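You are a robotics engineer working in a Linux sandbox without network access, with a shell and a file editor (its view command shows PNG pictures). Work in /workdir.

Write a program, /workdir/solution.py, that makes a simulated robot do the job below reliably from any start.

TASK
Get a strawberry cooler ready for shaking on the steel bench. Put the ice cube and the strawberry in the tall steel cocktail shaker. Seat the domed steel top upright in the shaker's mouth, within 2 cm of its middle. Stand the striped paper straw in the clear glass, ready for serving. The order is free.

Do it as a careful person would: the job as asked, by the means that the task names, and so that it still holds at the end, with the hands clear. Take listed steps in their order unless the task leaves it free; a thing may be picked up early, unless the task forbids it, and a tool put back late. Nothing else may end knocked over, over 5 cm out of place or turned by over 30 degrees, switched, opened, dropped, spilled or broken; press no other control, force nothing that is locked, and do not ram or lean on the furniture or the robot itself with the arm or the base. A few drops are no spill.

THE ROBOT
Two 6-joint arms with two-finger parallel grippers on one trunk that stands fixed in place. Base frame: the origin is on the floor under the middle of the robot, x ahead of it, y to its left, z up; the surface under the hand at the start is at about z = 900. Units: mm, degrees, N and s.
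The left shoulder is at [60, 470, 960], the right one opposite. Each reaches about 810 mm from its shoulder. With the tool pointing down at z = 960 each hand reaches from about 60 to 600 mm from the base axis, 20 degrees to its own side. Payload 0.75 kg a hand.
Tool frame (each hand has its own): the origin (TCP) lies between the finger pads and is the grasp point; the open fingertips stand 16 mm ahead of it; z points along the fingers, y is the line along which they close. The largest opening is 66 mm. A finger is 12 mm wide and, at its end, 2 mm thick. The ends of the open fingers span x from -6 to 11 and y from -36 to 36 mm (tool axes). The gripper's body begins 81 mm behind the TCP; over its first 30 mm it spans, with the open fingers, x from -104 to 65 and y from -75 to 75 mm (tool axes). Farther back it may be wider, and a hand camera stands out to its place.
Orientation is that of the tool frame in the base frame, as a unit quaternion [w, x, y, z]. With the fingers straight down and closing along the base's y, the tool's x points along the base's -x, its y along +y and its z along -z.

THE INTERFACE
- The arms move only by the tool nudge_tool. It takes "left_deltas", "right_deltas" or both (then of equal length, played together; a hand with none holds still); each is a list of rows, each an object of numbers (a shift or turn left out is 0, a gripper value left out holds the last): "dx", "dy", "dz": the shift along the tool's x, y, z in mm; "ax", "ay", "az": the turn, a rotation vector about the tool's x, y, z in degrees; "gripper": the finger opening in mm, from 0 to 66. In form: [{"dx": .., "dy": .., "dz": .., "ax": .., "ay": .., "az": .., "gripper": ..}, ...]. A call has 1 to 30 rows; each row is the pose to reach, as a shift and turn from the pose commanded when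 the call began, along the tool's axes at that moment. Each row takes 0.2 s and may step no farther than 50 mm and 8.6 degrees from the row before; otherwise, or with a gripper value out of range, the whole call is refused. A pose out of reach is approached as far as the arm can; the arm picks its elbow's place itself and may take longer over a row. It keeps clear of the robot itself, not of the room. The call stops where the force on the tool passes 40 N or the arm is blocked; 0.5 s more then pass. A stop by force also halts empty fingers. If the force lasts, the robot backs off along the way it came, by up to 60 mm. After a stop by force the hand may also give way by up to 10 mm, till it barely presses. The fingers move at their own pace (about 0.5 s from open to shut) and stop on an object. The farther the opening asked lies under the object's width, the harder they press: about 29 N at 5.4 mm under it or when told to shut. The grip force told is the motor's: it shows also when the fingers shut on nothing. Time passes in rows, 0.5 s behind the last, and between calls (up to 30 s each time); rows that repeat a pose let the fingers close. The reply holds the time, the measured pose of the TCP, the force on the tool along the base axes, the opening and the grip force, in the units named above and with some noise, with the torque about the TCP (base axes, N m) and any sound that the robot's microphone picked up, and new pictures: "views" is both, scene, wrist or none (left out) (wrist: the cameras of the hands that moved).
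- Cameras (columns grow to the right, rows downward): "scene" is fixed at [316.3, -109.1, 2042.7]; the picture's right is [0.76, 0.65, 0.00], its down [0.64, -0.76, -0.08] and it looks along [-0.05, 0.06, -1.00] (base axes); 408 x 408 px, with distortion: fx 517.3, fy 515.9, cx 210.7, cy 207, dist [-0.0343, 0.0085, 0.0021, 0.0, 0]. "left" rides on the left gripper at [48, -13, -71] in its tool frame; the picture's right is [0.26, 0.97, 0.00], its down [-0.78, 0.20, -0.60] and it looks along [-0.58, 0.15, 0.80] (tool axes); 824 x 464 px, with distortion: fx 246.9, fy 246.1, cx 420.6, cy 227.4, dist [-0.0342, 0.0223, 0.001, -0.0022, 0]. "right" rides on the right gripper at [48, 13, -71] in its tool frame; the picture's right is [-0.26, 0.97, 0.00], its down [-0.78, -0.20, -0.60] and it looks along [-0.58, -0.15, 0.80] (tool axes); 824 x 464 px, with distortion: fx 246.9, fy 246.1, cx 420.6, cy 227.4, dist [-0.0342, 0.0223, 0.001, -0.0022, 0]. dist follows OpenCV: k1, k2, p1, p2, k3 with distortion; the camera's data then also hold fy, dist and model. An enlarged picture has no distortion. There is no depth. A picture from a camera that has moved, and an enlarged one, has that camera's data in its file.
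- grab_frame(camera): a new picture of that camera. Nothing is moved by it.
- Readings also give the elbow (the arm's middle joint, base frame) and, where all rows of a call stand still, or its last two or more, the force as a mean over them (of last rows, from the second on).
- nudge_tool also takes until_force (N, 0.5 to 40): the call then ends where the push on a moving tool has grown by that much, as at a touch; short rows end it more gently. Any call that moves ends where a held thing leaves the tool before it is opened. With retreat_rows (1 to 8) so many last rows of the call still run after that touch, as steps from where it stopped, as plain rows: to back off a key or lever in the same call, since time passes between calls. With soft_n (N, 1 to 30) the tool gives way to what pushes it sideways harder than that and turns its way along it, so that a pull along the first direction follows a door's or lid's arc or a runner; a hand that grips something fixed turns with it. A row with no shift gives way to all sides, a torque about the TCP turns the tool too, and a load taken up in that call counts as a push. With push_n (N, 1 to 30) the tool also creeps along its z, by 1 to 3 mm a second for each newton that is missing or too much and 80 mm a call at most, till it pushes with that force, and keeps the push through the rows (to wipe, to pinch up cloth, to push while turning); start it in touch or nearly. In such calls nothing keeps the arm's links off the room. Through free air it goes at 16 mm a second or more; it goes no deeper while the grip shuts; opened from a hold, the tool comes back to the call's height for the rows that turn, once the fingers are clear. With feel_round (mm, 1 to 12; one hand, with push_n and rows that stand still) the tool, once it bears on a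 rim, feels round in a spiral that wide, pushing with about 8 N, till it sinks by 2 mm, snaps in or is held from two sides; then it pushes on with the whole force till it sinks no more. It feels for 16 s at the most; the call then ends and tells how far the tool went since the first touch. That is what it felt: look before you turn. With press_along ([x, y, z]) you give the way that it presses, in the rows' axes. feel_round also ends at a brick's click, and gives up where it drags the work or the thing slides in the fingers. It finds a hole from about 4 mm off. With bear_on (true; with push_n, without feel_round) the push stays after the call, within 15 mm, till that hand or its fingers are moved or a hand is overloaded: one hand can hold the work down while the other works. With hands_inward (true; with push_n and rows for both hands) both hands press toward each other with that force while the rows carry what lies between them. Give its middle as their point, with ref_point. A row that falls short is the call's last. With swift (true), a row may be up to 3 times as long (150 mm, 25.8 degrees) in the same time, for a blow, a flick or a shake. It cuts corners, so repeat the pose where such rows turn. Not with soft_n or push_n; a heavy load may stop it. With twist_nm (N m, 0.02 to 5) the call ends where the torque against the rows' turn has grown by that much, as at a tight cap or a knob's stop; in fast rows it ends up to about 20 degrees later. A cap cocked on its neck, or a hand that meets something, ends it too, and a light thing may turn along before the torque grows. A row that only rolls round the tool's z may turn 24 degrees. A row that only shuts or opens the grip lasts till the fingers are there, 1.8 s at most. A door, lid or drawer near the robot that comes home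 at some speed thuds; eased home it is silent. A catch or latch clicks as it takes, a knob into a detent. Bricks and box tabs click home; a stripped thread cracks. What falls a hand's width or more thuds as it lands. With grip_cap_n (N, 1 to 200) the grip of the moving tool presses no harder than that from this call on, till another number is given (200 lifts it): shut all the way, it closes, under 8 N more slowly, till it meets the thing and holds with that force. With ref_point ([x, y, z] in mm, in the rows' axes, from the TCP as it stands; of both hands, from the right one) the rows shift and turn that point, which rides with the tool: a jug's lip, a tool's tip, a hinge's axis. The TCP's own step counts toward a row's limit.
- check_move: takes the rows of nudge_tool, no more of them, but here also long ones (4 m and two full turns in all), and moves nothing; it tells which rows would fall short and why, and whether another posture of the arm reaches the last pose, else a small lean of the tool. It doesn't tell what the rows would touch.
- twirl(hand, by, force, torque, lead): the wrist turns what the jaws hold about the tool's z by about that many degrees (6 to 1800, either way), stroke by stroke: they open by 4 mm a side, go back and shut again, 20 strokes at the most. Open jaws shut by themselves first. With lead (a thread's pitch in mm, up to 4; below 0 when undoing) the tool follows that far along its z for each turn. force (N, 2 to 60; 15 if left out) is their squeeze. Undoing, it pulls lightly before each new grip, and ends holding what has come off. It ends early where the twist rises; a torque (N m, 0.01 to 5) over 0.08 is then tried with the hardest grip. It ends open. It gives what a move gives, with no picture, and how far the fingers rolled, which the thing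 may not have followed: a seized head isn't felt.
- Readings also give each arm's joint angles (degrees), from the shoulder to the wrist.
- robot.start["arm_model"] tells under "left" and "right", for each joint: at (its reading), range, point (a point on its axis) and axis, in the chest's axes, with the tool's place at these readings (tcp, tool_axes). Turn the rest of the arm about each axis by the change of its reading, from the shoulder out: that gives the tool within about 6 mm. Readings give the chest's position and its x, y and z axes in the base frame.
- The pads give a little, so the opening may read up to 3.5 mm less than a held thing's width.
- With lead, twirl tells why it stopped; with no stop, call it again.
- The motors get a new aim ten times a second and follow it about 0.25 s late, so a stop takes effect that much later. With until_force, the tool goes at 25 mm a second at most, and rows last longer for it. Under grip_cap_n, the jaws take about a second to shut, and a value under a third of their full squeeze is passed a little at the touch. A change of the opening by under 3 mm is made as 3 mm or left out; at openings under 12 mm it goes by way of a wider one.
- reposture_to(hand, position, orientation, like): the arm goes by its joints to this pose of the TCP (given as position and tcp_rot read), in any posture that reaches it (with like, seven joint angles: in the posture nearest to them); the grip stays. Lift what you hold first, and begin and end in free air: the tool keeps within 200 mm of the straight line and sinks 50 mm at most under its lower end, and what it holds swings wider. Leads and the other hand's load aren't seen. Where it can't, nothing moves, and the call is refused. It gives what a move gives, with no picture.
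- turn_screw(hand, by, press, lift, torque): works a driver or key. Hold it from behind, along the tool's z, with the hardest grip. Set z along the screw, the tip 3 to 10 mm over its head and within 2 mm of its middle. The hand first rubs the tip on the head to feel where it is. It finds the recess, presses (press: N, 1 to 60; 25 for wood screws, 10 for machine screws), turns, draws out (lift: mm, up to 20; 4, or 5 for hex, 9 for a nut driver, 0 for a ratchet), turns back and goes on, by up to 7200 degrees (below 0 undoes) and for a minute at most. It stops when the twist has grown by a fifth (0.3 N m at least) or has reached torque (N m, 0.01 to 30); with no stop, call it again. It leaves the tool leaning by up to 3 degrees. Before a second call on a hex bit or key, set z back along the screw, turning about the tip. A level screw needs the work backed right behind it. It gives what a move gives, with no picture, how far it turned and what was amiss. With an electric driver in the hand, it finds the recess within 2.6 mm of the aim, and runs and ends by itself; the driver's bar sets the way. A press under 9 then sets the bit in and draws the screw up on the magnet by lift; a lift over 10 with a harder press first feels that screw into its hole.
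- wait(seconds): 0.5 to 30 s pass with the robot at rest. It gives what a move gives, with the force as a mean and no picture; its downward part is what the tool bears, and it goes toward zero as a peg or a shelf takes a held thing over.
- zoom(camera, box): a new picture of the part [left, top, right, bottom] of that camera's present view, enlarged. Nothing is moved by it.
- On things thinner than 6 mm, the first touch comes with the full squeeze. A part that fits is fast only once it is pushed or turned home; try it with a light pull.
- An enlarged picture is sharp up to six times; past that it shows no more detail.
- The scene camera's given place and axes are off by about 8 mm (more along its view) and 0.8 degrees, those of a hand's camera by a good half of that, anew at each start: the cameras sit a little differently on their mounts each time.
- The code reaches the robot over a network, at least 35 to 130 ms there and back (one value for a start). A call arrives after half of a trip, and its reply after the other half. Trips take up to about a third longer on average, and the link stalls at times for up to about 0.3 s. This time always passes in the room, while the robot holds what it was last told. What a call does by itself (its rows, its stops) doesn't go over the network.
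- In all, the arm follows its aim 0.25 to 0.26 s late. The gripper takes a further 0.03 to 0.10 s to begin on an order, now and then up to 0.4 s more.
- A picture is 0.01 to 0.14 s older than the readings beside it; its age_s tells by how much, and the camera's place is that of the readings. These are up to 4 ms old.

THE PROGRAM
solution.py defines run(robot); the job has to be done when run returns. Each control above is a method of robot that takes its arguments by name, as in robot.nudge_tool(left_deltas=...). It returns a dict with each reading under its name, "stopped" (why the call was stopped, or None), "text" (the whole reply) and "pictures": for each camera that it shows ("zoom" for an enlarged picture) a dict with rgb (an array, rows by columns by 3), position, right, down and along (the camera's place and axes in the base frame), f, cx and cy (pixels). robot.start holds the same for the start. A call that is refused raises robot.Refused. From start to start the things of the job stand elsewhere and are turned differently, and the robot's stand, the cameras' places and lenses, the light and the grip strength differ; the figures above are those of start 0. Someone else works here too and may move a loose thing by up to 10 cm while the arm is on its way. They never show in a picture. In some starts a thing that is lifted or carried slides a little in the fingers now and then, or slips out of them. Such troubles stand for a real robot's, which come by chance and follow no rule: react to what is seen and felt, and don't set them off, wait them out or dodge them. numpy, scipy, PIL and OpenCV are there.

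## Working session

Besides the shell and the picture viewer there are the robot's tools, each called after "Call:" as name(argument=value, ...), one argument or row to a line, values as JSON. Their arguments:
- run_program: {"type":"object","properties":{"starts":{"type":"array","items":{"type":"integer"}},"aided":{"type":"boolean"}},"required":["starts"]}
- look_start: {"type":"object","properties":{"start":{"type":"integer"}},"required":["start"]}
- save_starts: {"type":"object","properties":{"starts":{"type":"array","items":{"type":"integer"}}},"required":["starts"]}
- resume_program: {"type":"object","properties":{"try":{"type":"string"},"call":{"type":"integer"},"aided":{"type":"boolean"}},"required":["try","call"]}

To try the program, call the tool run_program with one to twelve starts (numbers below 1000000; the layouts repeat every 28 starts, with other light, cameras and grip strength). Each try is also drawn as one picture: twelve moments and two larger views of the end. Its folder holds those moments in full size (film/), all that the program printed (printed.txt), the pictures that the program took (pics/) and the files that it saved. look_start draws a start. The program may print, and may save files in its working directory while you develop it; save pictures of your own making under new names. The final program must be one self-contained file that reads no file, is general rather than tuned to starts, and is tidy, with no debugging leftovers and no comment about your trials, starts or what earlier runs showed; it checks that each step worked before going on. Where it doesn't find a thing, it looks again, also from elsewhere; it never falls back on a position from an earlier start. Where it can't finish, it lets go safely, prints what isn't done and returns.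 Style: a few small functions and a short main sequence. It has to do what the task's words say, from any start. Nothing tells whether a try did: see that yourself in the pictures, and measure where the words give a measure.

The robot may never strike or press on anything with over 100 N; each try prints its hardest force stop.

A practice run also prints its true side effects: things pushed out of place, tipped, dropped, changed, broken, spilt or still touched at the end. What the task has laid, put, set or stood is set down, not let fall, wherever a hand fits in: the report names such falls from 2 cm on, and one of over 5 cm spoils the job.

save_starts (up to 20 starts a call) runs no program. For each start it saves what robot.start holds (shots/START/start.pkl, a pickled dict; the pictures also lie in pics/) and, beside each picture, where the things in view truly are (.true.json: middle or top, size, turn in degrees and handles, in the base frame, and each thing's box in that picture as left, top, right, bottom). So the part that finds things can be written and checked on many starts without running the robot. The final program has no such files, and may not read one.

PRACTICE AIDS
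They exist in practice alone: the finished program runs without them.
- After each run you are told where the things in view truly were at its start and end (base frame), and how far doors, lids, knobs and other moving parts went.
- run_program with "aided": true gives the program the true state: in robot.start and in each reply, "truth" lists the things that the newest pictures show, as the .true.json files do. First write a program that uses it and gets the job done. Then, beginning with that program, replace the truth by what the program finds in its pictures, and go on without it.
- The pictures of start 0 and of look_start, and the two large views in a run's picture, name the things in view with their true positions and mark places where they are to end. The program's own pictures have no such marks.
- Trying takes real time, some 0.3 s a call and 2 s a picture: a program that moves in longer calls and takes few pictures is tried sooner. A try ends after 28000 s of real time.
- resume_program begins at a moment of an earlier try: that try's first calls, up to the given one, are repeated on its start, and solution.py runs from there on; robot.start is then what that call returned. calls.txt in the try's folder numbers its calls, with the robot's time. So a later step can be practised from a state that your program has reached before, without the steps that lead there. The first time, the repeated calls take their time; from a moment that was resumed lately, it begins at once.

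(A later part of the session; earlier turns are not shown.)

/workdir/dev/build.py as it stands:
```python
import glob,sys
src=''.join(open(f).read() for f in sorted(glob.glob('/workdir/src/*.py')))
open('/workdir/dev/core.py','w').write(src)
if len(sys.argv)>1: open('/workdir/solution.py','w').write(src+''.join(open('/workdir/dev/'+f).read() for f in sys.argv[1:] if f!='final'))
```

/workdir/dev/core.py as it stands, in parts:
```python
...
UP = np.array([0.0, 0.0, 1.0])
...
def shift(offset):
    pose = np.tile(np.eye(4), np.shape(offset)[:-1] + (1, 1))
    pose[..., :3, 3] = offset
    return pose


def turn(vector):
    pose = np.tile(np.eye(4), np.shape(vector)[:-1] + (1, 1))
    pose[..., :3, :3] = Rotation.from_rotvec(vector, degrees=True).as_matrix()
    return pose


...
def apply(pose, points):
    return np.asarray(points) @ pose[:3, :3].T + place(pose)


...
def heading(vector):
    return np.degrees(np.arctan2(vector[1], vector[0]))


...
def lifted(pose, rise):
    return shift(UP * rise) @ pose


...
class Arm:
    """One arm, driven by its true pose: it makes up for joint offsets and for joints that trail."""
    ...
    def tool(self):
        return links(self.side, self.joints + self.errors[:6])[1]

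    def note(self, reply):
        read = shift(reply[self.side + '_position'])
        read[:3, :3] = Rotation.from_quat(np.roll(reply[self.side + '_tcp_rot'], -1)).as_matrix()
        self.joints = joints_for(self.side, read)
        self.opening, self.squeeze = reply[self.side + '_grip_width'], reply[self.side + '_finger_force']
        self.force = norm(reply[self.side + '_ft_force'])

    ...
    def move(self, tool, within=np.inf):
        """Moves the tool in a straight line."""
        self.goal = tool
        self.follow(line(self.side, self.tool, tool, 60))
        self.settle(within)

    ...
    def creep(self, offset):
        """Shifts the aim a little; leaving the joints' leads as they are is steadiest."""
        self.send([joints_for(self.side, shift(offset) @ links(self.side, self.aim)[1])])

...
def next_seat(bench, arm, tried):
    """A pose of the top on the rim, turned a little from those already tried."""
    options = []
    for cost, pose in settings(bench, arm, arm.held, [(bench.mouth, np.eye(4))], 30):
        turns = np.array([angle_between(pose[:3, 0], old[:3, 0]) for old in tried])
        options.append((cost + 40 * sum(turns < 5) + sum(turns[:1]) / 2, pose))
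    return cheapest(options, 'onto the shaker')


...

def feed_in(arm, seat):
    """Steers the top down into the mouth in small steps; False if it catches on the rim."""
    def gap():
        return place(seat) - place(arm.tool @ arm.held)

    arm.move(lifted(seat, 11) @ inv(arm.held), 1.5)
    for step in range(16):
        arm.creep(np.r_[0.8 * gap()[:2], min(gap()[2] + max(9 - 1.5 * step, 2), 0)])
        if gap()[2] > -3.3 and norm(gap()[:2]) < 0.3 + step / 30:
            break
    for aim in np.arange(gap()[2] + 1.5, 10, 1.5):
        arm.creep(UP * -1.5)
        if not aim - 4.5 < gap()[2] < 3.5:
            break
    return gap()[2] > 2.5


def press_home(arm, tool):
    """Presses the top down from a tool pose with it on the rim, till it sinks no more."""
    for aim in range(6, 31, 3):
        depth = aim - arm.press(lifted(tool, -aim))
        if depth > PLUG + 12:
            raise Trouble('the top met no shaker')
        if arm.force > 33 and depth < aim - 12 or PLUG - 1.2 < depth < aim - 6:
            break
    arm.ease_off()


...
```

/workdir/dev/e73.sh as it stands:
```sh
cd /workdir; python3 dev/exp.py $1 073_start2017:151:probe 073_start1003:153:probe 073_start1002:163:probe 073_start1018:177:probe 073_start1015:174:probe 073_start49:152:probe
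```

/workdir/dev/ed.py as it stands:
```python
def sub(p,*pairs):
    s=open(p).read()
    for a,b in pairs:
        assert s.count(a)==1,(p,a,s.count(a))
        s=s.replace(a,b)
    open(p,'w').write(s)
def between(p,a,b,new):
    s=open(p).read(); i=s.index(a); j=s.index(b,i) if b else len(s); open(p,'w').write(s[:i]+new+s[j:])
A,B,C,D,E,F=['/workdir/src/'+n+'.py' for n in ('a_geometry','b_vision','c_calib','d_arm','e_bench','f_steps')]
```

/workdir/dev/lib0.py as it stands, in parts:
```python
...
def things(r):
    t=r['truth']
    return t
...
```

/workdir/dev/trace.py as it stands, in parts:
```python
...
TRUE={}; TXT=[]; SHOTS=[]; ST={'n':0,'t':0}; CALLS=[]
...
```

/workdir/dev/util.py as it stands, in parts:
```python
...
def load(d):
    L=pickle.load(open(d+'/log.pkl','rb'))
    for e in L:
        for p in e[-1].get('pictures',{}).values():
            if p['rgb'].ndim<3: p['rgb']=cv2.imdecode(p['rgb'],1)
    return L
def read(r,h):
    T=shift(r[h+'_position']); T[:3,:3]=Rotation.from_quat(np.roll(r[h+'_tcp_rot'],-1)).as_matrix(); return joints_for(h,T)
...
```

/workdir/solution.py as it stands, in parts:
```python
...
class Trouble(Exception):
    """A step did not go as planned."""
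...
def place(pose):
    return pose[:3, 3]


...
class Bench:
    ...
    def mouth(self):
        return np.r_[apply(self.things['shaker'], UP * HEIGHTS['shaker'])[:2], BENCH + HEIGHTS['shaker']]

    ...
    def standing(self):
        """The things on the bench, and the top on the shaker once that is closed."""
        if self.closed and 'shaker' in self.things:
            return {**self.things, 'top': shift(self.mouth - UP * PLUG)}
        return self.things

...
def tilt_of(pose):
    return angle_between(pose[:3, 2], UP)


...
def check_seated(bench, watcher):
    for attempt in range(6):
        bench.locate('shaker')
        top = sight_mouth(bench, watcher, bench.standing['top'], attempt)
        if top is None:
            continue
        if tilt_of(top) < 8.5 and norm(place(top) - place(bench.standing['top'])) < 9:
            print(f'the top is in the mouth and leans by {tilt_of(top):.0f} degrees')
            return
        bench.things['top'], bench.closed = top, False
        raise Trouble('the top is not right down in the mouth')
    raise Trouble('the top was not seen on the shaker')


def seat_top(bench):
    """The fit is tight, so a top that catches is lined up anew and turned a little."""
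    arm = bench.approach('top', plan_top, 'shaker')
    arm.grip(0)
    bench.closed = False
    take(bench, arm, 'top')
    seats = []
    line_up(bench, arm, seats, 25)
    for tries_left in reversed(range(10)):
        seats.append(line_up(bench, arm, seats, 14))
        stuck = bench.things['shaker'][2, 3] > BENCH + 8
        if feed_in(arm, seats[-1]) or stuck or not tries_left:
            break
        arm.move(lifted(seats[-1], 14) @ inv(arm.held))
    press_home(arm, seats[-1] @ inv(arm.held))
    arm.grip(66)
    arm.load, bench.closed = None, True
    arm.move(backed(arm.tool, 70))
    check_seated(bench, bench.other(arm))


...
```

```bash
cd /workdir/dev && python3 - <<'E'
from ed import *
sub(F,('''        if tilt_of(top) < 8.5 and norm(place(top) - place(bench.standing['top'])) < 9:
            print(f'the top is in the mouth and leans by {tilt_of(top):.0f} degrees')
            return
        bench.things['top'], bench.closed = top, False
        raise Trouble('the top is not right down in the mouth')
''','''        if tilt_of(top) > 8.5 or norm(place(top) - place(bench.standing['top'])) > 8:
            bench.things['top'], bench.closed = top, False
            raise Trouble('the top is not down in the mouth')
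        if tilt_of(top) > 5:
            print(f'the top has wedged in the mouth and leans by {tilt_of(top):.0f} degrees')
        return
'''),
('''    """The fit is tight, so a top that catches is lined up anew and turned a little."""
''','''    """The top may have slid in the fingers, so it is first seen from well over the mouth.

    The fit is tight, so a top that catches is lined up anew and turned a little.
    """
'''))
E
cd /workdir && python3 dev/build.py final && awk 'length>120' solution.py | wc -l && python3 - <<'E'
import ast,re
s=open('/workdir/solution.py').read(); t=ast.parse(s)
names=[n.name for n in ast.walk(t) if isinstance(n,(ast.FunctionDef,ast.ClassDef))]+[x.id for n in t.body if isinstance(n,ast.Assign) for tg in n.targets for x in ast.walk(tg) if isinstance(x,ast.Name)]
print([n for n in names if len(re.findall(r'\b'+n+r'\b',s))<2])
E
cp solution.py dev/final_082.py; rm -rf dev/src_082; cp -r src dev/src_082; md5sum solution.py
```

```text
0
[]
a630d9a121da1f15c2b96e71867118b4  solution.py
```

Call:
run_program(
  starts=[3000,3001,3002,3003,3004,3005,3006,3007],
)

```text
start 3000: the program ran to its end; ended at 694 s after 375 calls; force stops 0; side effects: none; picture: runs/082_start3000/film.png
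truly, at the start (base frame, mm): ice cube middle [348.0, -112.0, 912.0], turned 109.0 degrees; cocktail shaker middle [483.0, -66.0, 971.0], turned 77.0 degrees; hulled strawberry middle [397.0, -72.0, 916.0], turned -136.0 degrees; shaker top middle [416.0, -236.0, 946.0], turned 81.0 degrees; paper straw middle [348.0, 45.0, 904.0], turned -85.0 degrees; water glass top [425.0, 178.0, 912.0], turned -56.0 degrees; probe thermometer middle [430.0, 448.0, 909.0], turned -85.0 degrees; microwave door middle [550.0, 373.0, 1051.0], turned to 0.0 degrees (shut 0.0, open 100.0); mini oven temperature dial middle [652.0, -479.0, 1093.0], turned to 0.0 degrees (shut 0.0, open 270.0); water glass middle [425.0, 178.0, 949.0], turned -56.0 degrees; mini oven timer dial middle [652.0, -479.0, 994.0], turned to 0.0 degrees (shut 0.0, open 270.0); mini oven door middle [649.0, -258.0, 1044.0], turned to -0.0 degrees (shut 0.0, open 88.0); microwave time dial middle [544.0, 127.0, 1057.0], turned to 0.0 degrees (shut 0.0, open 330.0); soup bowl middle [344.0, 842.0, 926.0], turned -84.0 degrees
truly, at the end (base frame, mm): cocktail shaker middle [484.0, -65.0, 971.0], turned 77.0 degrees; shaker top middle [484.0, -65.0, 1078.0], turned 84.0 degrees; paper straw middle [395.0, 184.0, 999.0], turned 76.0 degrees; water glass top [425.0, 178.0, 912.0], turned -56.0 degrees; probe thermometer middle [430.0, 448.0, 909.0], turned -85.0 degrees; microwave door middle [550.0, 373.0, 1051.0], turned to 0.0 degrees (shut 0.0, open 100.0); water glass middle [425.0, 178.0, 949.0], turned -56.0 degrees; mini oven temperature dial middle [652.0, -479.0, 1093.0], turned to 0.0 degrees (shut 0.0, open 270.0); microwave time dial middle [544.0, 127.0, 1057.0], turned to 0.0 degrees (shut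 0.0, open 330.0); mini oven door middle [649.0, -258.0, 1044.0], turned to -0.0 degrees (shut 0.0, open 88.0); mini oven timer dial middle [652.0, -479.0, 994.0], turned to 0.0 degrees (shut 0.0, open 270.0); microwave stop button middle [551.0, 150.0, 950.0], slid to -0.0 (shut 0.0, open 2.0)
truly, parts that move: microwave door turns from 0 (shut) to 100 (open) degrees: 0 at the start, 0 to 0 on the way, 0 at the end; mini oven temperature dial turns from 0 (shut) to 270 (open) degrees: 0 at the start, 0 to 0 on the way, 0 at the end; mini oven timer dial turns from 0 (shut) to 270 (open) degrees: 0 at the start, 0 to 0 on the way, 0 at the end; mini oven door turns from 0 (shut) to 88 (open) degrees: -0 at the start, -0 to -0 on the way, -0 at the end; microwave time dial turns from 0 (shut) to 330 (open) degrees: 0 at the start, 0 to 0 on the way, 0 at the end; microwave start button slides from 0 (shut) to 2 (open) mm: -0 at the start, -0 to -0 on the way, -0 at the end; microwave stop button slides from 0 (shut) to 2 (open) mm: -0 at the start, -0 to -0 on the way, -0 at the end; microwave turntable turns from 0 (shut) to 90 (open) degrees: 0 at the start, 0 to 0 on the way, 0 at the end
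trouble: the right arm stopped in row 10 (right hand): the held thing left the tool; the commanded pose is now the measured one

start 3001: the program ran to its end; ended at 626 s after 325 calls; force stops 0; side effects: none; picture: runs/082_start3001/film.png
truly, at the start (base frame, mm): ice cube middle [264.0, -289.0, 912.0], turned 61.0 degrees; cocktail shaker middle [437.0, -84.0, 971.0], turned -86.0 degrees; hulled strawberry middle [304.0, -79.0, 916.0], turned 142.0 degrees; shaker top middle [316.0, -198.0, 946.0], turned 6.0 degrees; paper straw middle [321.0, 10.0, 904.0], turned -92.0 degrees; water glass top [385.0, 127.0, 912.0], turned 51.0 degrees; probe thermometer middle [447.0, 401.0, 909.0], turned -92.0 degrees; mini oven temperature dial middle [567.0, -544.0, 1093.0], turned to 0.0 degrees (shut 0.0, open 270.0); microwave door middle [558.0, 314.0, 1051.0], turned to 0.0 degrees (shut 0.0, open 100.0); mini oven timer dial middle [567.0, -544.0, 994.0], turned to 0.0 degrees (shut 0.0, open 270.0); mini oven door middle [588.0, -324.0, 1044.0], turned to -0.0 degrees (shut 0.0, open 88.0); water glass middle [385.0, 127.0, 949.0], turned 51.0 degrees; soup bowl middle [404.0, 803.0, 926.0], turned -91.0 degrees
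truly, at the end (base frame, mm): cocktail shaker middle [439.0, -107.0, 971.0], turned -66.0 degrees; shaker top middle [439.0, -107.0, 1078.0], turned 45.0 degrees; paper straw middle [362.0, 146.0, 999.0], turned 64.0 degrees; water glass top [385.0, 127.0, 912.0], turned 51.0 degrees; probe thermometer middle [447.0, 401.0, 909.0], turned -92.0 degrees; microwave door middle [558.0, 314.0, 1051.0], turned to 0.0 degrees (shut 0.0, open 100.0); mini oven temperature dial middle [567.0, -544.0, 1093.0], turned to 0.0 degrees (shut 0.0, open 270.0); mini oven door middle [588.0, -324.0, 1044.0], turned to -0.0 degrees (shut 0.0, open 88.0); water glass middle [385.0, 127.0, 949.0], turned 51.0 degrees; mini oven timer dial middle [567.0, -544.0, 994.0], turned to 0.0 degrees (shut 0.0, open 270.0); microwave time dial middle [525.0, 70.0, 1057.0], turned to 0.0 degrees (shut 0.0, open 330.0)
truly, parts that move: mini oven temperature dial turns from 0 (shut) to 270 (open) degrees: 0 at the start, 0 to 0 on the way, 0 at the end; microwave door turns from 0 (shut) to 100 (open) degrees: 0 at the start, 0 to 0 on the way, 0 at the end; mini oven timer dial turns from 0 (shut) to 270 (open) degrees: 0 at the start, 0 to 0 on the way, 0 at the end; mini oven door turns from 0 (shut) to 88 (open) degrees: -0 at the start, -0 to -0 on the way, -0 at the end; microwave time dial turns from 0 (shut) to 330 (open) degrees: 0 at the start, 0 to 0 on the way, 0 at the end; microwave start button slides from 0 (shut) to 2 (open) mm: -0 at the start, -0 to -0 on the way, -0 at the end; microwave stop button slides from 0 (shut) to 2 (open) mm: -0 at the start, -0 to -0 on the way, -0 at the end; microwave turntable turns from 0 (shut) to 90 (open) degrees: 0 at the start, 0 to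 0 on the way, 0 at the end

start 3002: the program ran to its end; ended at 709 s after 356 calls; force stops 0; side effects: none; picture: runs/082_start3002/film.png
truly, at the start (base frame, mm): ice cube middle [393.0, -133.0, 912.0], turned -23.0 degrees; cocktail shaker middle [474.0, -89.0, 971.0], turned 174.0 degrees; hulled strawberry middle [335.0, -110.0, 916.0], turned -89.0 degrees; shaker top middle [463.0, -260.0, 946.0], turned 46.0 degrees; paper straw middle [326.0, 27.0, 904.0], turned -85.0 degrees; water glass top [422.0, 185.0, 912.0], turned 78.0 degrees; probe thermometer middle [406.0, 430.0, 909.0], turned -85.0 degrees; microwave door middle [526.0, 357.0, 1051.0], turned to 0.0 degrees (shut 0.0, open 100.0); mini oven temperature dial middle [635.0, -495.0, 1093.0], turned to 0.0 degrees (shut 0.0, open 270.0); mini oven timer dial middle [635.0, -495.0, 994.0], turned to 0.0 degrees (shut 0.0, open 270.0); water glass middle [422.0, 185.0, 949.0], turned 78.0 degrees; mini oven door middle [630.0, -274.0, 1044.0], turned to -0.0 degrees (shut 0.0, open 88.0); soup bowl middle [317.0, 824.0, 926.0], turned -84.0 degrees; microwave time dial middle [522.0, 111.0, 1057.0], turned to 0.0 degrees (shut 0.0, open 330.0)
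truly, at the end (base frame, mm): cocktail shaker middle [472.0, -93.0, 971.0], turned 174.0 degrees; shaker top middle [473.0, -93.0, 1078.0], turned 53.0 degrees; paper straw middle [393.0, 193.0, 999.0], turned 60.0 degrees; water glass top [422.0, 185.0, 912.0], turned 78.0 degrees; probe thermometer middle [406.0, 430.0, 909.0], turned -85.0 degrees; microwave door middle [526.0, 357.0, 1051.0], turned to 0.0 degrees (shut 0.0, open 100.0); water glass middle [422.0, 185.0, 949.0], turned 78.0 degrees; mini oven temperature dial middle [635.0, -495.0, 1093.0], turned to 0.0 degrees (shut 0.0, open 270.0); microwave time dial middle [522.0, 111.0, 1057.0], turned to 0.0 degrees (shut 0.0, open 330.0); mini oven door middle [630.0, -274.0, 1044.0], turned to -0.0 degrees (shut 0.0, open 88.0); mini oven timer dial middle [635.0, -495.0, 994.0], turned to 0.0 degrees (shut 0.0, open 270.0); microwave stop button middle [529.0, 133.0, 950.0], slid to -0.0 (shut 0.0, open 2.0)
truly, parts that move: microwave door turns from 0 (shut) to 100 (open) degrees: 0 at the start, 0 to 0 on the way, 0 at the end; mini oven temperature dial turns from 0 (shut) to 270 (open) degrees: 0 at the start, 0 to 0 on the way, 0 at the end; mini oven timer dial turns from 0 (shut) to 270 (open) degrees: 0 at the start, 0 to 0 on the way, 0 at the end; mini oven door turns from 0 (shut) to 88 (open) degrees: -0 at the start, -0 to -0 on the way, -0 at the end; microwave time dial turns from 0 (shut) to 330 (open) degrees: 0 at the start, 0 to 0 on the way, 0 at the end; microwave start button slides from 0 (shut) to 2 (open) mm: -0 at the start, -0 to -0 on the way, -0 at the end; microwave stop button slides from 0 (shut) to 2 (open) mm: -0 at the start, -0 to -0 on the way, -0 at the end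; microwave turntable turns from 0 (shut) to 90 (open) degrees: 0 at the start, 0 to 0 on the way, 0 at the end

start 3003: the program ran to its end; ended at 457 s after 237 calls; force stops 0; side effects: none; picture: runs/082_start3003/film.png
truly, at the start (base frame, mm): ice cube middle [457.0, -216.0, 912.0], turned -136.0 degrees; cocktail shaker middle [619.0, -139.0, 971.0], turned -176.0 degrees; hulled strawberry middle [493.0, -142.0, 916.0], turned -25.0 degrees; shaker top middle [606.0, -266.0, 946.0], turned -44.0 degrees; paper straw middle [508.0, 1.0, 904.0], turned -93.0 degrees; water glass top [549.0, 98.0, 912.0], turned -31.0 degrees; probe thermometer middle [645.0, 389.0, 909.0], turned -93.0 degrees
truly, at the end (base frame, mm): cocktail shaker middle [619.0, -139.0, 971.0], turned -177.0 degrees; shaker top middle [619.0, -139.0, 1078.0], turned -64.0 degrees; paper straw middle [536.0, 124.0, 1000.0], turned 30.0 degrees; water glass top [549.0, 98.0, 912.0], turned -31.0 degrees; probe thermometer middle [645.0, 389.0, 909.0], turned -93.0 degrees
truly, parts that move: mini oven door turns from 0 (shut) to 88 (open) degrees: -0 at the start, -0 to -0 on the way, -0 at the end; microwave time dial turns from 0 (shut) to 330 (open) degrees: 0 at the start, 0 to 0 on the way, 0 at the end; mini oven temperature dial turns from 0 (shut) to 270 (open) degrees: 0 at the start, 0 to 0 on the way, 0 at the end; mini oven timer dial turns from 0 (shut) to 270 (open) degrees: 0 at the start, 0 to 0 on the way, 0 at the end; microwave start button slides from 0 (shut) to 2 (open) mm: -0 at the start, -0 to -0 on the way, -0 at the end; microwave stop button slides from 0 (shut) to 2 (open) mm: -0 at the start, -0 to -0 on the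 way, -0 at the end; microwave door turns from 0 (shut) to 100 (open) degrees: 0 at the start, 0 to 0 on the way, 0 at the end; microwave turntable turns from 0 (shut) to 90 (open) degrees: 0 at the start, 0 to 0 on the way, 0 at the end

start 3004: the program ran to its end; ended at 478 s after 245 calls; force stops 0; side effects: none; picture: runs/082_start3004/film.png
truly, at the start (base frame, mm): ice cube middle [434.0, -204.0, 912.0], turned 176.0 degrees; cocktail shaker middle [518.0, -133.0, 971.0], turned -13.0 degrees; hulled strawberry middle [423.0, -135.0, 916.0], turned 30.0 degrees; shaker top middle [465.0, -365.0, 946.0], turned 158.0 degrees; paper straw middle [414.0, 17.0, 904.0], turned -95.0 degrees; water glass top [477.0, 95.0, 912.0], turned 172.0 degrees; probe thermometer middle [560.0, 402.0, 909.0], turned -95.0 degrees; mini oven temperature dial middle [632.0, -548.0, 1093.0], turned to 0.0 degrees (shut 0.0, open 270.0); mini oven timer dial middle [632.0, -548.0, 994.0], turned to 0.0 degrees (shut 0.0, open 270.0); mini oven door middle [664.0, -330.0, 1044.0], turned to -0.0 degrees (shut 0.0, open 88.0); microwave door middle [666.0, 310.0, 1051.0], turned to 0.0 degrees (shut 0.0, open 100.0)
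truly, at the end (base frame, mm): cocktail shaker middle [518.0, -133.0, 971.0], turned -13.0 degrees; shaker top middle [518.0, -133.0, 1078.0], turned 155.0 degrees; paper straw middle [461.0, 119.0, 999.0], turned 22.0 degrees; water glass top [477.0, 95.0, 912.0], turned 172.0 degrees; probe thermometer middle [560.0, 402.0, 909.0], turned -95.0 degrees; mini oven temperature dial middle [632.0, -548.0, 1093.0], turned to 0.0 degrees (shut 0.0, open 270.0); mini oven door middle [664.0, -330.0, 1044.0], turned to -0.0 degrees (shut 0.0, open 88.0); microwave door middle [666.0, 310.0, 1051.0], turned to 0.0 degrees (shut 0.0, open 100.0); mini oven timer dial middle [632.0, -548.0, 994.0], turned to 0.0 degrees (shut 0.0, open 270.0); water glass middle [477.0, 95.0, 949.0], turned 172.0 degrees
truly, parts that move: mini oven temperature dial turns from 0 (shut) to 270 (open) degrees: 0 at the start, 0 to 0 on the way, 0 at the end; mini oven timer dial turns from 0 (shut) to 270 (open) degrees: 0 at the start, 0 to 0 on the way, 0 at the end; mini oven door turns from 0 (shut) to 88 (open) degrees: -0 at the start, -0 to -0 on the way, -0 at the end; microwave door turns from 0 (shut) to 100 (open) degrees: 0 at the start, 0 to 0 on the way, 0 at the end; microwave time dial turns from 0 (shut) to 330 (open) degrees: 0 at the start, 0 to 0 on the way, 0 at the end; microwave start button slides from 0 (shut) to 2 (open) mm: -0 at the start, -0 to -0 on the way, -0 at the end; microwave stop button slides from 0 (shut) to 2 (open) mm: -0 at the start, -0 to -0 on the way, -0 at the end; microwave turntable turns from 0 (shut) to 90 (open) degrees: 0 at the start, 0 to 0 on the way, 0 at the end

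start 3005: the program ran to its end; ended at 548 s after 278 calls; force stops 0; side effects: none; picture: runs/082_start3005/film.png
truly, at the start (base frame, mm): ice cube middle [308.0, -213.0, 912.0], turned 41.0 degrees; cocktail shaker middle [489.0, -112.0, 971.0], turned -148.0 degrees; hulled strawberry middle [408.0, -205.0, 916.0], turned 19.0 degrees; shaker top middle [398.0, -318.0, 946.0], turned -143.0 degrees; paper straw middle [368.0, 2.0, 904.0], turned -96.0 degrees; water glass top [502.0, 143.0, 912.0], turned 13.0 degrees; mini oven temperature dial middle [573.0, -569.0, 1093.0], turned to 0.0 degrees (shut 0.0, open 270.0); probe thermometer middle [522.0, 383.0, 909.0], turned -96.0 degrees; mini oven timer dial middle [573.0, -569.0, 994.0], turned to 0.0 degrees (shut 0.0, open 270.0); mini oven door middle [610.0, -351.0, 1044.0], turned to -0.0 degrees (shut 0.0, open 88.0); microwave door middle [626.0, 288.0, 1051.0], turned to 0.0 degrees (shut 0.0, open 100.0); water glass middle [502.0, 143.0, 949.0], turned 13.0 degrees; soup bowl middle [508.0, 786.0, 926.0], turned -95.0 degrees
truly, at the end (base frame, mm): cocktail shaker middle [489.0, -112.0, 971.0], turned -148.0 degrees; shaker top middle [489.0, -112.0, 1078.0], turned -142.0 degrees; paper straw middle [475.0, 154.0, 1000.0], turned 73.0 degrees; water glass top [502.0, 143.0, 912.0], turned 13.0 degrees; probe thermometer middle [522.0, 383.0, 909.0], turned -96.0 degrees; mini oven door middle [610.0, -351.0, 1044.0], turned to -0.0 degrees (shut 0.0, open 88.0); mini oven timer dial middle [573.0, -569.0, 994.0], turned to 0.0 degrees (shut 0.0, open 270.0); microwave door middle [626.0, 288.0, 1051.0], turned to 0.0 degrees (shut 0.0, open 100.0);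 water glass middle [502.0, 143.0, 949.0], turned 13.0 degrees
truly, parts that move: mini oven temperature dial turns from 0 (shut) to 270 (open) degrees: 0 at the start, 0 to 0 on the way, 0 at the end; mini oven timer dial turns from 0 (shut) to 270 (open) degrees: 0 at the start, 0 to 0 on the way, 0 at the end; mini oven door turns from 0 (shut) to 88 (open) degrees: -0 at the start, -0 to -0 on the way, -0 at the end; microwave door turns from 0 (shut) to 100 (open) degrees: 0 at the start, 0 to 0 on the way, 0 at the end; microwave time dial turns from 0 (shut) to 330 (open) degrees: 0 at the start, 0 to 0 on the way, 0 at the end; microwave start button slides from 0 (shut) to 2 (open) mm: -0 at the start, -0 to -0 on the way, -0 at the end; microwave stop button slides from 0 (shut) to 2 (open) mm: -0 at the start, -0 to -0 on the way, -0 at the end; microwave turntable turns from 0 (shut) to 90 (open) degrees: 0 at the start, 0 to 0 on the way, 0 at the end

start 3006: the program ran to its end; ended at 532 s after 283 calls; force stops 0; side effects: none; picture: runs/082_start3006/film.png
truly, at the start (base frame, mm): ice cube middle [327.0, -143.0, 912.0], turned 128.0 degrees; cocktail shaker middle [433.0, -130.0, 971.0], turned 95.0 degrees; hulled strawberry middle [287.0, -62.0, 916.0], turned -65.0 degrees; shaker top middle [331.0, -285.0, 946.0], turned -168.0 degrees; paper straw middle [312.0, 51.0, 904.0], turned -89.0 degrees; water glass top [358.0, 193.0, 912.0], turned -74.0 degrees; probe thermometer middle [416.0, 449.0, 909.0], turned -89.0 degrees; microwave door middle [531.0, 368.0, 1051.0], turned to 0.0 degrees (shut 0.0, open 100.0); mini oven temperature dial middle [587.0, -489.0, 1093.0], turned to 0.0 degrees (shut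 0.0, open 270.0); mini oven timer dial middle [587.0, -489.0, 994.0], turned to 0.0 degrees (shut 0.0, open 270.0); water glass middle [358.0, 193.0, 949.0], turned -74.0 degrees; mini oven door middle [596.0, -268.0, 1044.0], turned to -0.0 degrees (shut 0.0, open 88.0); microwave time dial middle [512.0, 123.0, 1057.0], turned to 0.0 degrees (shut 0.0, open 330.0); soup bowl middle [351.0, 847.0, 926.0], turned -87.0 degrees
truly, at the end (base frame, mm): cocktail shaker middle [435.0, -128.0, 971.0], turned 95.0 degrees; shaker top middle [436.0, -128.0, 1078.0], turned -145.0 degrees; paper straw middle [385.0, 178.0, 999.0], turned 77.0 degrees; water glass top [358.0, 193.0, 912.0], turned -74.0 degrees; probe thermometer middle [416.0, 449.0, 909.0], turned -89.0 degrees; microwave door middle [531.0, 368.0, 1051.0], turned to 0.0 degrees (shut 0.0, open 100.0); water glass middle [358.0, 193.0, 949.0], turned -74.0 degrees; mini oven temperature dial middle [587.0, -489.0, 1093.0], turned to 0.0 degrees (shut 0.0, open 270.0); mini oven door middle [596.0, -268.0, 1044.0], turned to -0.0 degrees (shut 0.0, open 88.0); mini oven timer dial middle [587.0, -489.0, 994.0], turned to 0.0 degrees (shut 0.0, open 270.0); microwave time dial middle [512.0, 123.0, 1057.0], turned to 0.0 degrees (shut 0.0, open 330.0); microwave stop button middle [520.0, 145.0, 950.0], slid to -0.0 (shut 0.0, open 2.0)
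truly, parts that move: microwave door turns from 0 (shut) to 100 (open) degrees: 0 at the start, 0 to 0 on the way, 0 at the end; mini oven temperature dial turns from 0 (shut) to 270 (open) degrees: 0 at the start, 0 to 0 on the way, 0 at the end; mini oven timer dial turns from 0 (shut) to 270 (open) degrees: 0 at the start, 0 to 0 on the way, 0 at the end; mini oven door turns from 0 (shut) to 88 (open) degrees: -0 at the start, -0 to -0 on the way, -0 at the end; microwave time dial turns from 0 (shut) to 330 (open) degrees: 0 at the start, 0 to 0 on the way, 0 at the end; microwave start button slides from 0 (shut) to 2 (open) mm: -0 at the start, -0 to -0 on the way, -0 at the end; microwave stop button slides from 0 (shut) to 2 (open) mm: -0 at the start, -0 to -0 on the way, -0 at the end; microwave turntable turns from 0 (shut) to 90 (open) degrees: 0 at the start, 0 to 0 on the way, 0 at the end

start 3007: the program ran to its end; ended at 481 s after 235 calls; force stops 0; side effects: none; picture: runs/082_start3007/film.png
truly, at the start (base frame, mm): ice cube middle [404.0, 15.0, 912.0], turned 17.0 degrees; cocktail shaker middle [505.0, 1.0, 971.0], turned -5.0 degrees; hulled strawberry middle [453.0, -103.0, 916.0], turned -151.0 degrees; shaker top middle [405.0, -211.0, 946.0], turned 130.0 degrees; paper straw middle [349.0, 60.0, 904.0], turned -84.0 degrees; water glass top [371.0, 129.0, 912.0], turned 89.0 degrees; probe thermometer middle [419.0, 465.0, 909.0], turned -84.0 degrees; microwave door middle [541.0, 394.0, 1051.0], turned to 0.0 degrees (shut 0.0, open 100.0); mini oven temperature dial middle [670.0, -455.0, 1093.0], turned to 0.0 degrees (shut 0.0, open 270.0); mini oven timer dial middle [670.0, -455.0, 994.0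], turned to 0.0 degrees (shut 0.0, open 270.0); water glass middle [371.0, 129.0, 949.0], turned 89.0 degrees; microwave time dial middle [542.0, 148.0, 1057.0], turned to 0.0 degrees (shut 0.0, open 330.0); microwave stop button middle [549.0, 171.0, 950.0], slid to -0.0 (shut 0.0, open 2.0); mini oven door middle [660.0, -234.0, 1044.0], turned to -0.0 degrees (shut 0.0, open 88.0)
truly, at the end (base frame, mm): cocktail shaker middle [505.0, 1.0, 971.0], turned -5.0 degrees; shaker top middle [504.0, 1.0, 1079.0], turned 130.0 degrees; paper straw middle [347.0, 147.0, 1000.0], turned 57.0 degrees; water glass top [371.0, 129.0, 912.0], turned 89.0 degrees; probe thermometer middle [419.0, 465.0, 909.0], turned -84.0 degrees; microwave door middle [541.0, 394.0, 1051.0], turned to 0.0 degrees (shut 0.0, open 100.0); water glass middle [371.0, 129.0, 949.0], turned 89.0 degrees; microwave time dial middle [542.0, 148.0, 1057.0], turned to 0.0 degrees (shut 0.0, open 330.0); mini oven temperature dial middle [670.0, -455.0, 1093.0], turned to 0.0 degrees (shut 0.0, open 270.0); microwave stop button middle [549.0, 171.0, 950.0], slid to -0.0 (shut 0.0, open 2.0)
truly, parts that move: microwave door turns from 0 (shut) to 100 (open) degrees: 0 at the start, 0 to 0 on the way, 0 at the end; mini oven temperature dial turns from 0 (shut) to 270 (open) degrees: 0 at the start, 0 to 0 on the way, 0 at the end; mini oven timer dial turns from 0 (shut) to 270 (open) degrees: 0 at the start, 0 to 0 on the way, 0 at the end; microwave time dial turns from 0 (shut) to 330 (open) degrees: 0 at the start, 0 to 0 on the way, 0 at the end; microwave stop button slides from 0 (shut) to 2 (open) mm: -0 at the start, -0 to -0 on the way, -0 at the end; mini oven door turns from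 0 (shut) to 88 (open) degrees: -0 at the start, -0 to -0 on the way, -0 at the end; microwave start button slides from 0 (shut) to 2 (open) mm: -0 at the start, -0 to -0 on the way, -0 at the end; microwave turntable turns from 0 (shut) to 90 (open) degrees: 0 at the start, 0 to 0 on the way, 0 at the end
```

```bash
cd /workdir; ls runs/082_start3001 runs/082_start3001/pics | head -12; for r in 3000 3001 3002 3003 3004 3005 3006 3007; do echo $r $(grep -c zoom runs/082_start$r/calls.txt); done; grep -n zoom runs/082_start3001/calls.txt | cut -c1-40 | tr '\n' ';'; sed -n 170,173p runs/082_start3001/calls.txt | cut -c1-200
```

```text
runs/082_start3001:
calls.txt
film
film.png
pics
printed.txt
solution.py

runs/082_start3001/pics:
000_left.json
000_left.png
000_right.json
3000 26
3001 23
3002 26
3003 17
3004 17
3005 20
3006 23
3007 17
94:94 232.8 s zoom;133:133 300.7 s zoom;157:157 345.0 s zoom;160:160 348.1 s zoom;163:163 351.2 s zoom;169:169 366.5 s zoom;172:172 369.6 s zoom;175:175 372.8 s zoom;195:195 408.9 s zoom;198:198 413.1 s zoom;201:201 416.5 s zoom;229:229 463.3 s zoom;232:232 466.4 s zoom;235:235 469.5 s zoom;255:255 503.3 s zoom;258:258 506.6 s zoom;261:261 509.7 s zoom;298:298 577.3 s zoom;301:301 580.8 s zoom;304:304 583.6 s zoom;316:316 604.8 s zoom;319:319 608.1 s zoom;322:322 610.8 s zoom;170 369.4 s nudge_tool
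171 369.5 s grab_frame
172 369.6 s zoom
173 372.5 s nudge_tool
```

View /workdir/runs/082_start3001/film.png

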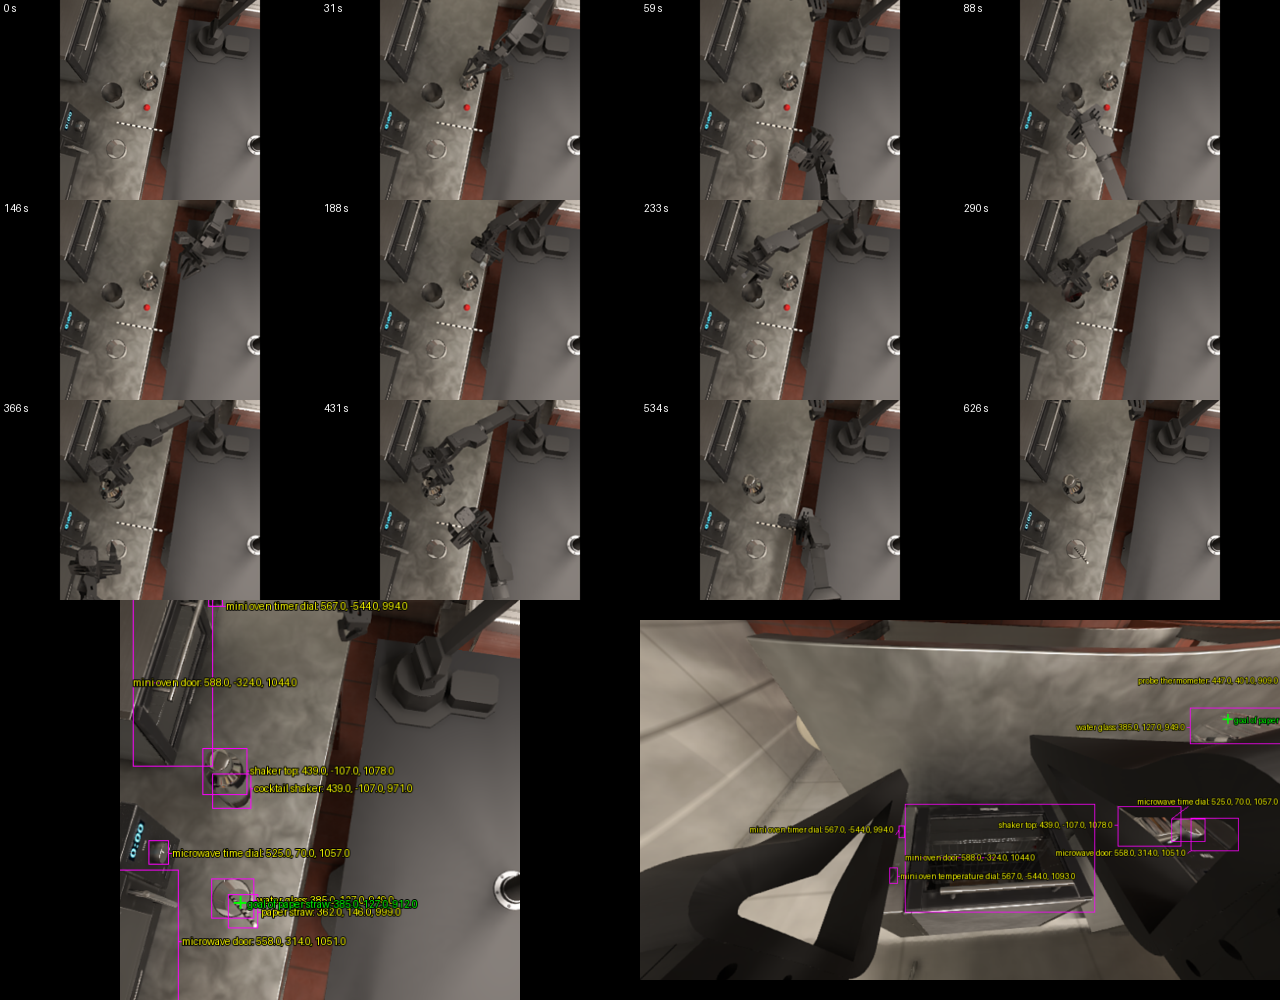

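```bash
cd /workdir && ls runs/082_start3001/pics | grep zoom | grep png | tr '\n' ' '; cat > dev/zs.py <<'E'
import sys,glob,cv2,numpy as np
rows=[]
for spec in sys.argv[1:]:
    r,idx=spec.split(':'); fs=sorted(glob.glob(f'/workdir/runs/{r}/pics/*zoom*.png'))
    rows.append(np.hstack([cv2.resize((lambda im:im[:,im.shape[1]//2-im.shape[0]*2//5:im.shape[1]//2+im.shape[0]*2//5])(cv2.imread(fs[int(i)])),(240,300)) for i in idx.split(',')]))
w=max(r.shape[1] for r in rows); cv2.imwrite('/workdir/dev/zs.png',np.vstack([np.pad(r,((0,0),(0,w-r.shape[1]),(0,0))) for r in rows]))
E
python3 dev/zs.py 082_start3001:3,6,9,12,15 082_start3002:6,9,12,15,18
```

```text
117_zoom.png 160_zoom.png 187_zoom.png 190_zoom.png 193_zoom.png 200_zoom.png 203_zoom.png 206_zoom.png 228_zoom.png 231_zoom.png 234_zoom.png 264_zoom.png 267_zoom.png 270_zoom.png 291_zoom.png 295_zoom.png 298_zoom.png 337_zoom.png 340_zoom.png 343_zoom.png 356_zoom.png 359_zoom.png 362_zoom.png 
```

View /workdir/dev/zs.png

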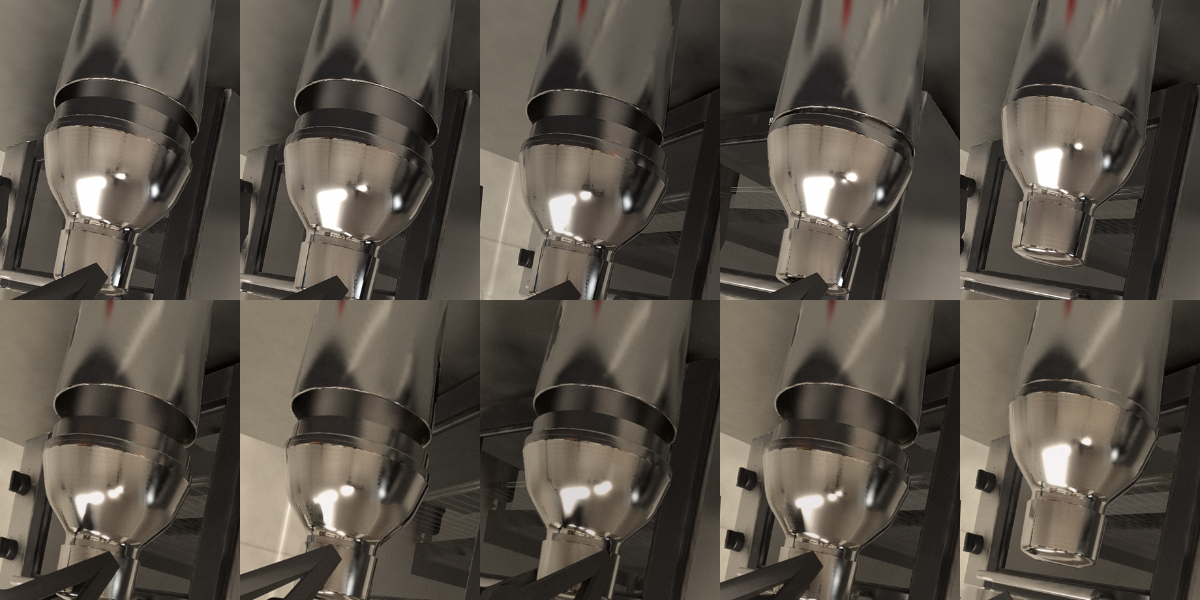

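```bash
cd /workdir && python3 - <<'E'
import pickle,numpy as np,re
for run in ('1003','71','75','76','2017','74'):
    L=pickle.load(open(f'/workdir/runs/081_start{run}/log.pkl','rb'))
    for l in open(f'/workdir/runs/081_start{run}/trace.txt'):
        m=re.match(r'\[(\d+) .*feed_in (\w+) \[(.*?)\]',l)
        if not m: continue
        n=int(m[1]); g=np.array(m[3].split(),float); end=np.array(L['calls'][n-1][2]['right_position'])
        print(run,m[2][0],' | '.join('%.1f %.1f f%.0f'%(np.linalg.norm((g+end-r['right_position'])[:2]),(g+end-r['right_position'])[2],r['right_ft_force'][2]) for k,kw,r in L['calls'][n-7:n]))
E
```

```text
1003 F 0.4 -4.1 f4 | 0.3 0.7 f0 | 0.2 0.7 f-6 | 0.2 0.7 f-5 | 0.3 0.7 f-2 | 0.1 0.2 f-1 | 0.1 -0.2 f-2
1003 T 1.4 2.2 f6 | 1.5 2.2 f0 | 1.3 2.3 f6 | 0.9 2.3 f-1 | 0.6 3.2 f7 | 0.9 3.5 f8 | 1.2 3.9 f6
71 F 0.9 -1.6 f7 | 1.0 -0.5 f7 | 0.6 0.3 f8 | 0.5 0.6 f6 | 0.5 1.1 f8 | 0.4 1.5 f8 | 0.3 1.6 f8
71 T 0.6 0.3 f7 | 0.6 0.3 f5 | 0.9 0.0 f7 | 1.1 1.8 f8 | 1.7 2.8 f11 | 2.0 3.3 f11 | 2.1 3.9 f12
75 F 0.9 -2.8 f8 | 0.9 -0.2 f8 | 0.9 0.1 f6 | 0.9 0.7 f8 | 0.4 1.2 f8 | 0.4 1.6 f7 | 0.3 2.3 f9
75 F 0.4 -2.5 f-12 | 0.4 -2.5 f-11 | 1.0 -1.8 f-10 | 1.1 -2.3 f-8 | 1.2 -2.3 f-3 | 2.1 -3.0 f1 | 2.6 -3.2 f7
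75 T 0.8 -0.5 f6 | 0.6 0.6 f7 | 0.8 1.1 f7 | 0.6 1.6 f4 | 0.9 1.7 f8 | 0.8 3.3 f8 | 0.6 4.0 f8
76 F 0.9 -2.6 f6 | 0.5 -1.4 f2 | 0.9 -1.6 f8 | 1.0 -0.3 f7 | 1.3 1.0 f7 | 0.6 1.3 f7 | 0.7 1.3 f8
76 F 1.9 0.8 f4 | 1.7 1.0 f10 | 1.4 0.9 f6 | 1.6 1.1 f7 | 1.5 1.2 f12 | 1.2 1.3 f9 | 1.1 1.3 f10
76 T 1.4 -2.3 f3 | 1.9 -2.2 f7 | 2.1 -1.4 f6 | 2.3 -0.0 f6 | 2.1 1.9 f5 | 2.1 3.1 f8 | 2.3 3.1 f9
2017 T 0.8 -1.5 f7 | 0.7 -0.5 f7 | 0.9 0.9 f9 | 0.7 1.3 f8 | 0.6 1.8 f9 | 0.5 2.1 f8 | 0.4 2.5 f10
74 T 0.6 -1.1 f-9 | 1.0 -0.2 f-9 | 1.6 -0.9 f4 | 1.8 1.0 f6 | 1.9 0.9 f6 | 2.0 2.0 f8 | 2.4 2.8 f5
```

```bash
cd /workdir/dev && python3 - <<'E'
from ed import *
sub(D,("self.force = norm(reply[self.side + '_ft_force'])","self.force = reply[self.side + '_ft_force']"))
sub(F,("if arm.force > 33 and","if norm(arm.force) > 33 and"),
("cost + 40 * sum(turns < 5) + sum(turns[:1]) / 2","cost + 40 * sum(turns < 5) + sum(turns[-1:]) ** 2 / 5"))
between(F,'def feed_in(','def press_home(','''def feed_in(arm, seat):
    """Steers the top down into the mouth in small steps; False if it catches on the rim.

    The joints' friction holds the tool back too, so a catch has to show as more force than in free air.
    """
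    def gap():
        return place(seat) - place(arm.tool @ arm.held)

    arm.move(lifted(seat, 11) @ inv(arm.held), 1.5)
    friction = 0
    for step in range(16):
        arm.creep(np.r_[0.8 * gap()[:2], min(gap()[2] + max(9 - 1.5 * step, 2), 0)])
        friction = max(friction, arm.force[2] * (gap()[2] < -0.5))
        if gap()[2] > -3.3 and norm(gap()[:2]) < 0.3 + step / 30:
            break
    for aim in np.arange(gap()[2] + 1.5, 12, 1.5):
        arm.creep(np.r_[0.3 * gap()[:2], -1.5])
        if gap()[2] > 3.5 or gap()[2] < aim - 4.5 and arm.force[2] > friction + 2:
            break
    return gap()[2] > 2.5


''')
E
cat > x14.py <<'E'
import os
def probe(bench):
    robot=bench.robot; arm=bench.arms[0]; rng=np.random.default_rng(int.from_bytes(os.urandom(4),'little')); OUT=[]
    a=rng.uniform(0,360)
    seat0=shift(bench.mouth)@turn(UP*heading((arm.tool@arm.held)[:,0])); s0=np.array(TRUE['shaker']['centre'])
    def true():
        robot.grab_frame(camera='scene'); t,s=TRUE['top'],TRUE['shaker']; return '%s t%d/%d'%(np.int32(np.subtract(t['centre'],s['centre'])),t['tilt'],s['tilt'])
    try:
        for i,e in enumerate(OFFSETS):
            u=apply(turn(UP*(a+120*i)),[1,0,0])
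            seat=shift(u*e+(TRUE['shaker']['centre']-s0)*[1,1,0])@seat0; gap=lambda: place(seat)-place(arm.tool@arm.held); PATH.clear()
            ok=feed_in(arm,seat); P=np.array(PATH); d=seat[2,3]-P[:,2]; k=len(P)-np.argmin(P[::-1,4])
            line='e%.1f fr%.0f: '%(e,max([0,*P[:k,3][d[:k]<-.5]]))+' '.join('%.1f/%.0f'%x for x in zip(d[k:],P[k:,3]))+' xy%.1f '%norm(gap()[:2])+true()
            if not ok:
                arm.move(lifted(seat,14)@inv(arm.held)); true()
                if TRUE['shaker']['centre'][2]<974: OUT.append(line+' m%s t%d'%(np.int32(TRUE['shaker']['centre']-s0)[:2],TRUE['top']['tilt'])); continue
                line+=' HUNG'; feed_in(arm,seat)
            press_home(arm,seat@inv(arm.held)); line+=' | FIRM d%.1f '%gap()[2]+true()
            OUT.append(line+' moved %s'%np.int32(TRUE['shaker']['centre']-s0)); break
    finally: open('out.txt','w').write('\n'.join(OUT)+'\n')
PATH=[]; _creep=Arm.creep
def _cr(a,o): _creep(a,o); PATH.append([*place(a.tool@a.held),a.force[2],o[2]==-1.5])
Arm.creep=_cr
OFFSETS=(3.5,3.5,3.5,2.2,0,0)
E
sh e73.sh x14.py
```

```text
(no output)
```

Call:
resume_program(
  try="073_start2017",
  call=151,
  aided=true,
)

```text
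start 2017: the program ran to its end; ended at 435 s after 94 calls; force stops 0; side effects: shaker lid is still touched; picture: runs/083_start2017/film.png
truly, at the start (base frame, mm): ice cube middle [345.0, -280.0, 912.0], turned -95.0 degrees; cocktail shaker middle [435.0, -88.0, 971.0], turned -103.0 degrees; hulled strawberry middle [305.0, -108.0, 916.0], turned 111.0 degrees; shaker top middle [447.0, -336.0, 946.0], turned -135.0 degrees; paper straw middle [319.0, -4.0, 904.0], turned -93.0 degrees; water glass top [422.0, 91.0, 912.0], turned 149.0 degrees; mini oven temperature dial middle [554.0, -562.0, 1093.0], turned to 0.0 degrees (shut 0.0, open 270.0); probe thermometer middle [452.0, 385.0, 909.0], turned -93.0 degrees; mini oven timer dial middle [554.0, -562.0, 994.0], turned to 0.0 degrees (shut 0.0, open 270.0); mini oven door middle [579.0, -343.0, 1044.0], turned to -0.0 degrees (shut 0.0, open 88.0); microwave door middle [561.0, 296.0, 1051.0], turned to 0.0 degrees (shut 0.0, open 100.0); soup bowl middle [417.0, 788.0, 926.0], turned -92.0 degrees
truly, at the end (base frame, mm): cocktail shaker middle [433.0, -88.0, 971.0], turned -102.0 degrees; hulled strawberry middle [305.0, -108.0, 916.0], turned 111.0 degrees; shaker top middle [433.0, -87.0, 1078.0], turned -118.0 degrees; paper straw middle [319.0, -4.0, 904.0], turned -93.0 degrees; water glass top [422.0, 91.0, 912.0], turned 149.0 degrees; microwave time dial middle [524.0, 53.0, 1057.0], turned to 0.0 degrees (shut 0.0, open 330.0); microwave start button middle [532.0, 31.0, 950.0], slid to -0.0 (shut 0.0, open 2.0); water glass middle [422.0, 91.0, 949.0], turned 149.0 degrees; microwave stop button middle [534.0, 75.0, 950.0], slid to -0.0 (shut 0.0, open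 2.0); mini oven door middle [579.0, -343.0, 1044.0], turned to -0.0 degrees (shut 0.0, open 88.0); microwave door middle [561.0, 296.0, 1051.0], turned to 0.0 degrees (shut 0.0, open 100.0)
truly, parts that move: mini oven temperature dial turns from 0 (shut) to 270 (open) degrees: 0 at the start, 0 to 0 on the way, 0 at the end; mini oven timer dial turns from 0 (shut) to 270 (open) degrees: 0 at the start, 0 to 0 on the way, 0 at the end; mini oven door turns from 0 (shut) to 88 (open) degrees: -0 at the start, -0 to -0 on the way, -0 at the end; microwave door turns from 0 (shut) to 100 (open) degrees: 0 at the start, 0 to 0 on the way, 0 at the end; microwave time dial turns from 0 (shut) to 330 (open) degrees: 0 at the start, 0 to 0 on the way, 0 at the end; microwave start button slides from 0 (shut) to 2 (open) mm: -0 at the start, -0 to -0 on the way, -0 at the end; microwave stop button slides from 0 (shut) to 2 (open) mm: -0 at the start, -0 to -0 on the way, -0 at the end
```

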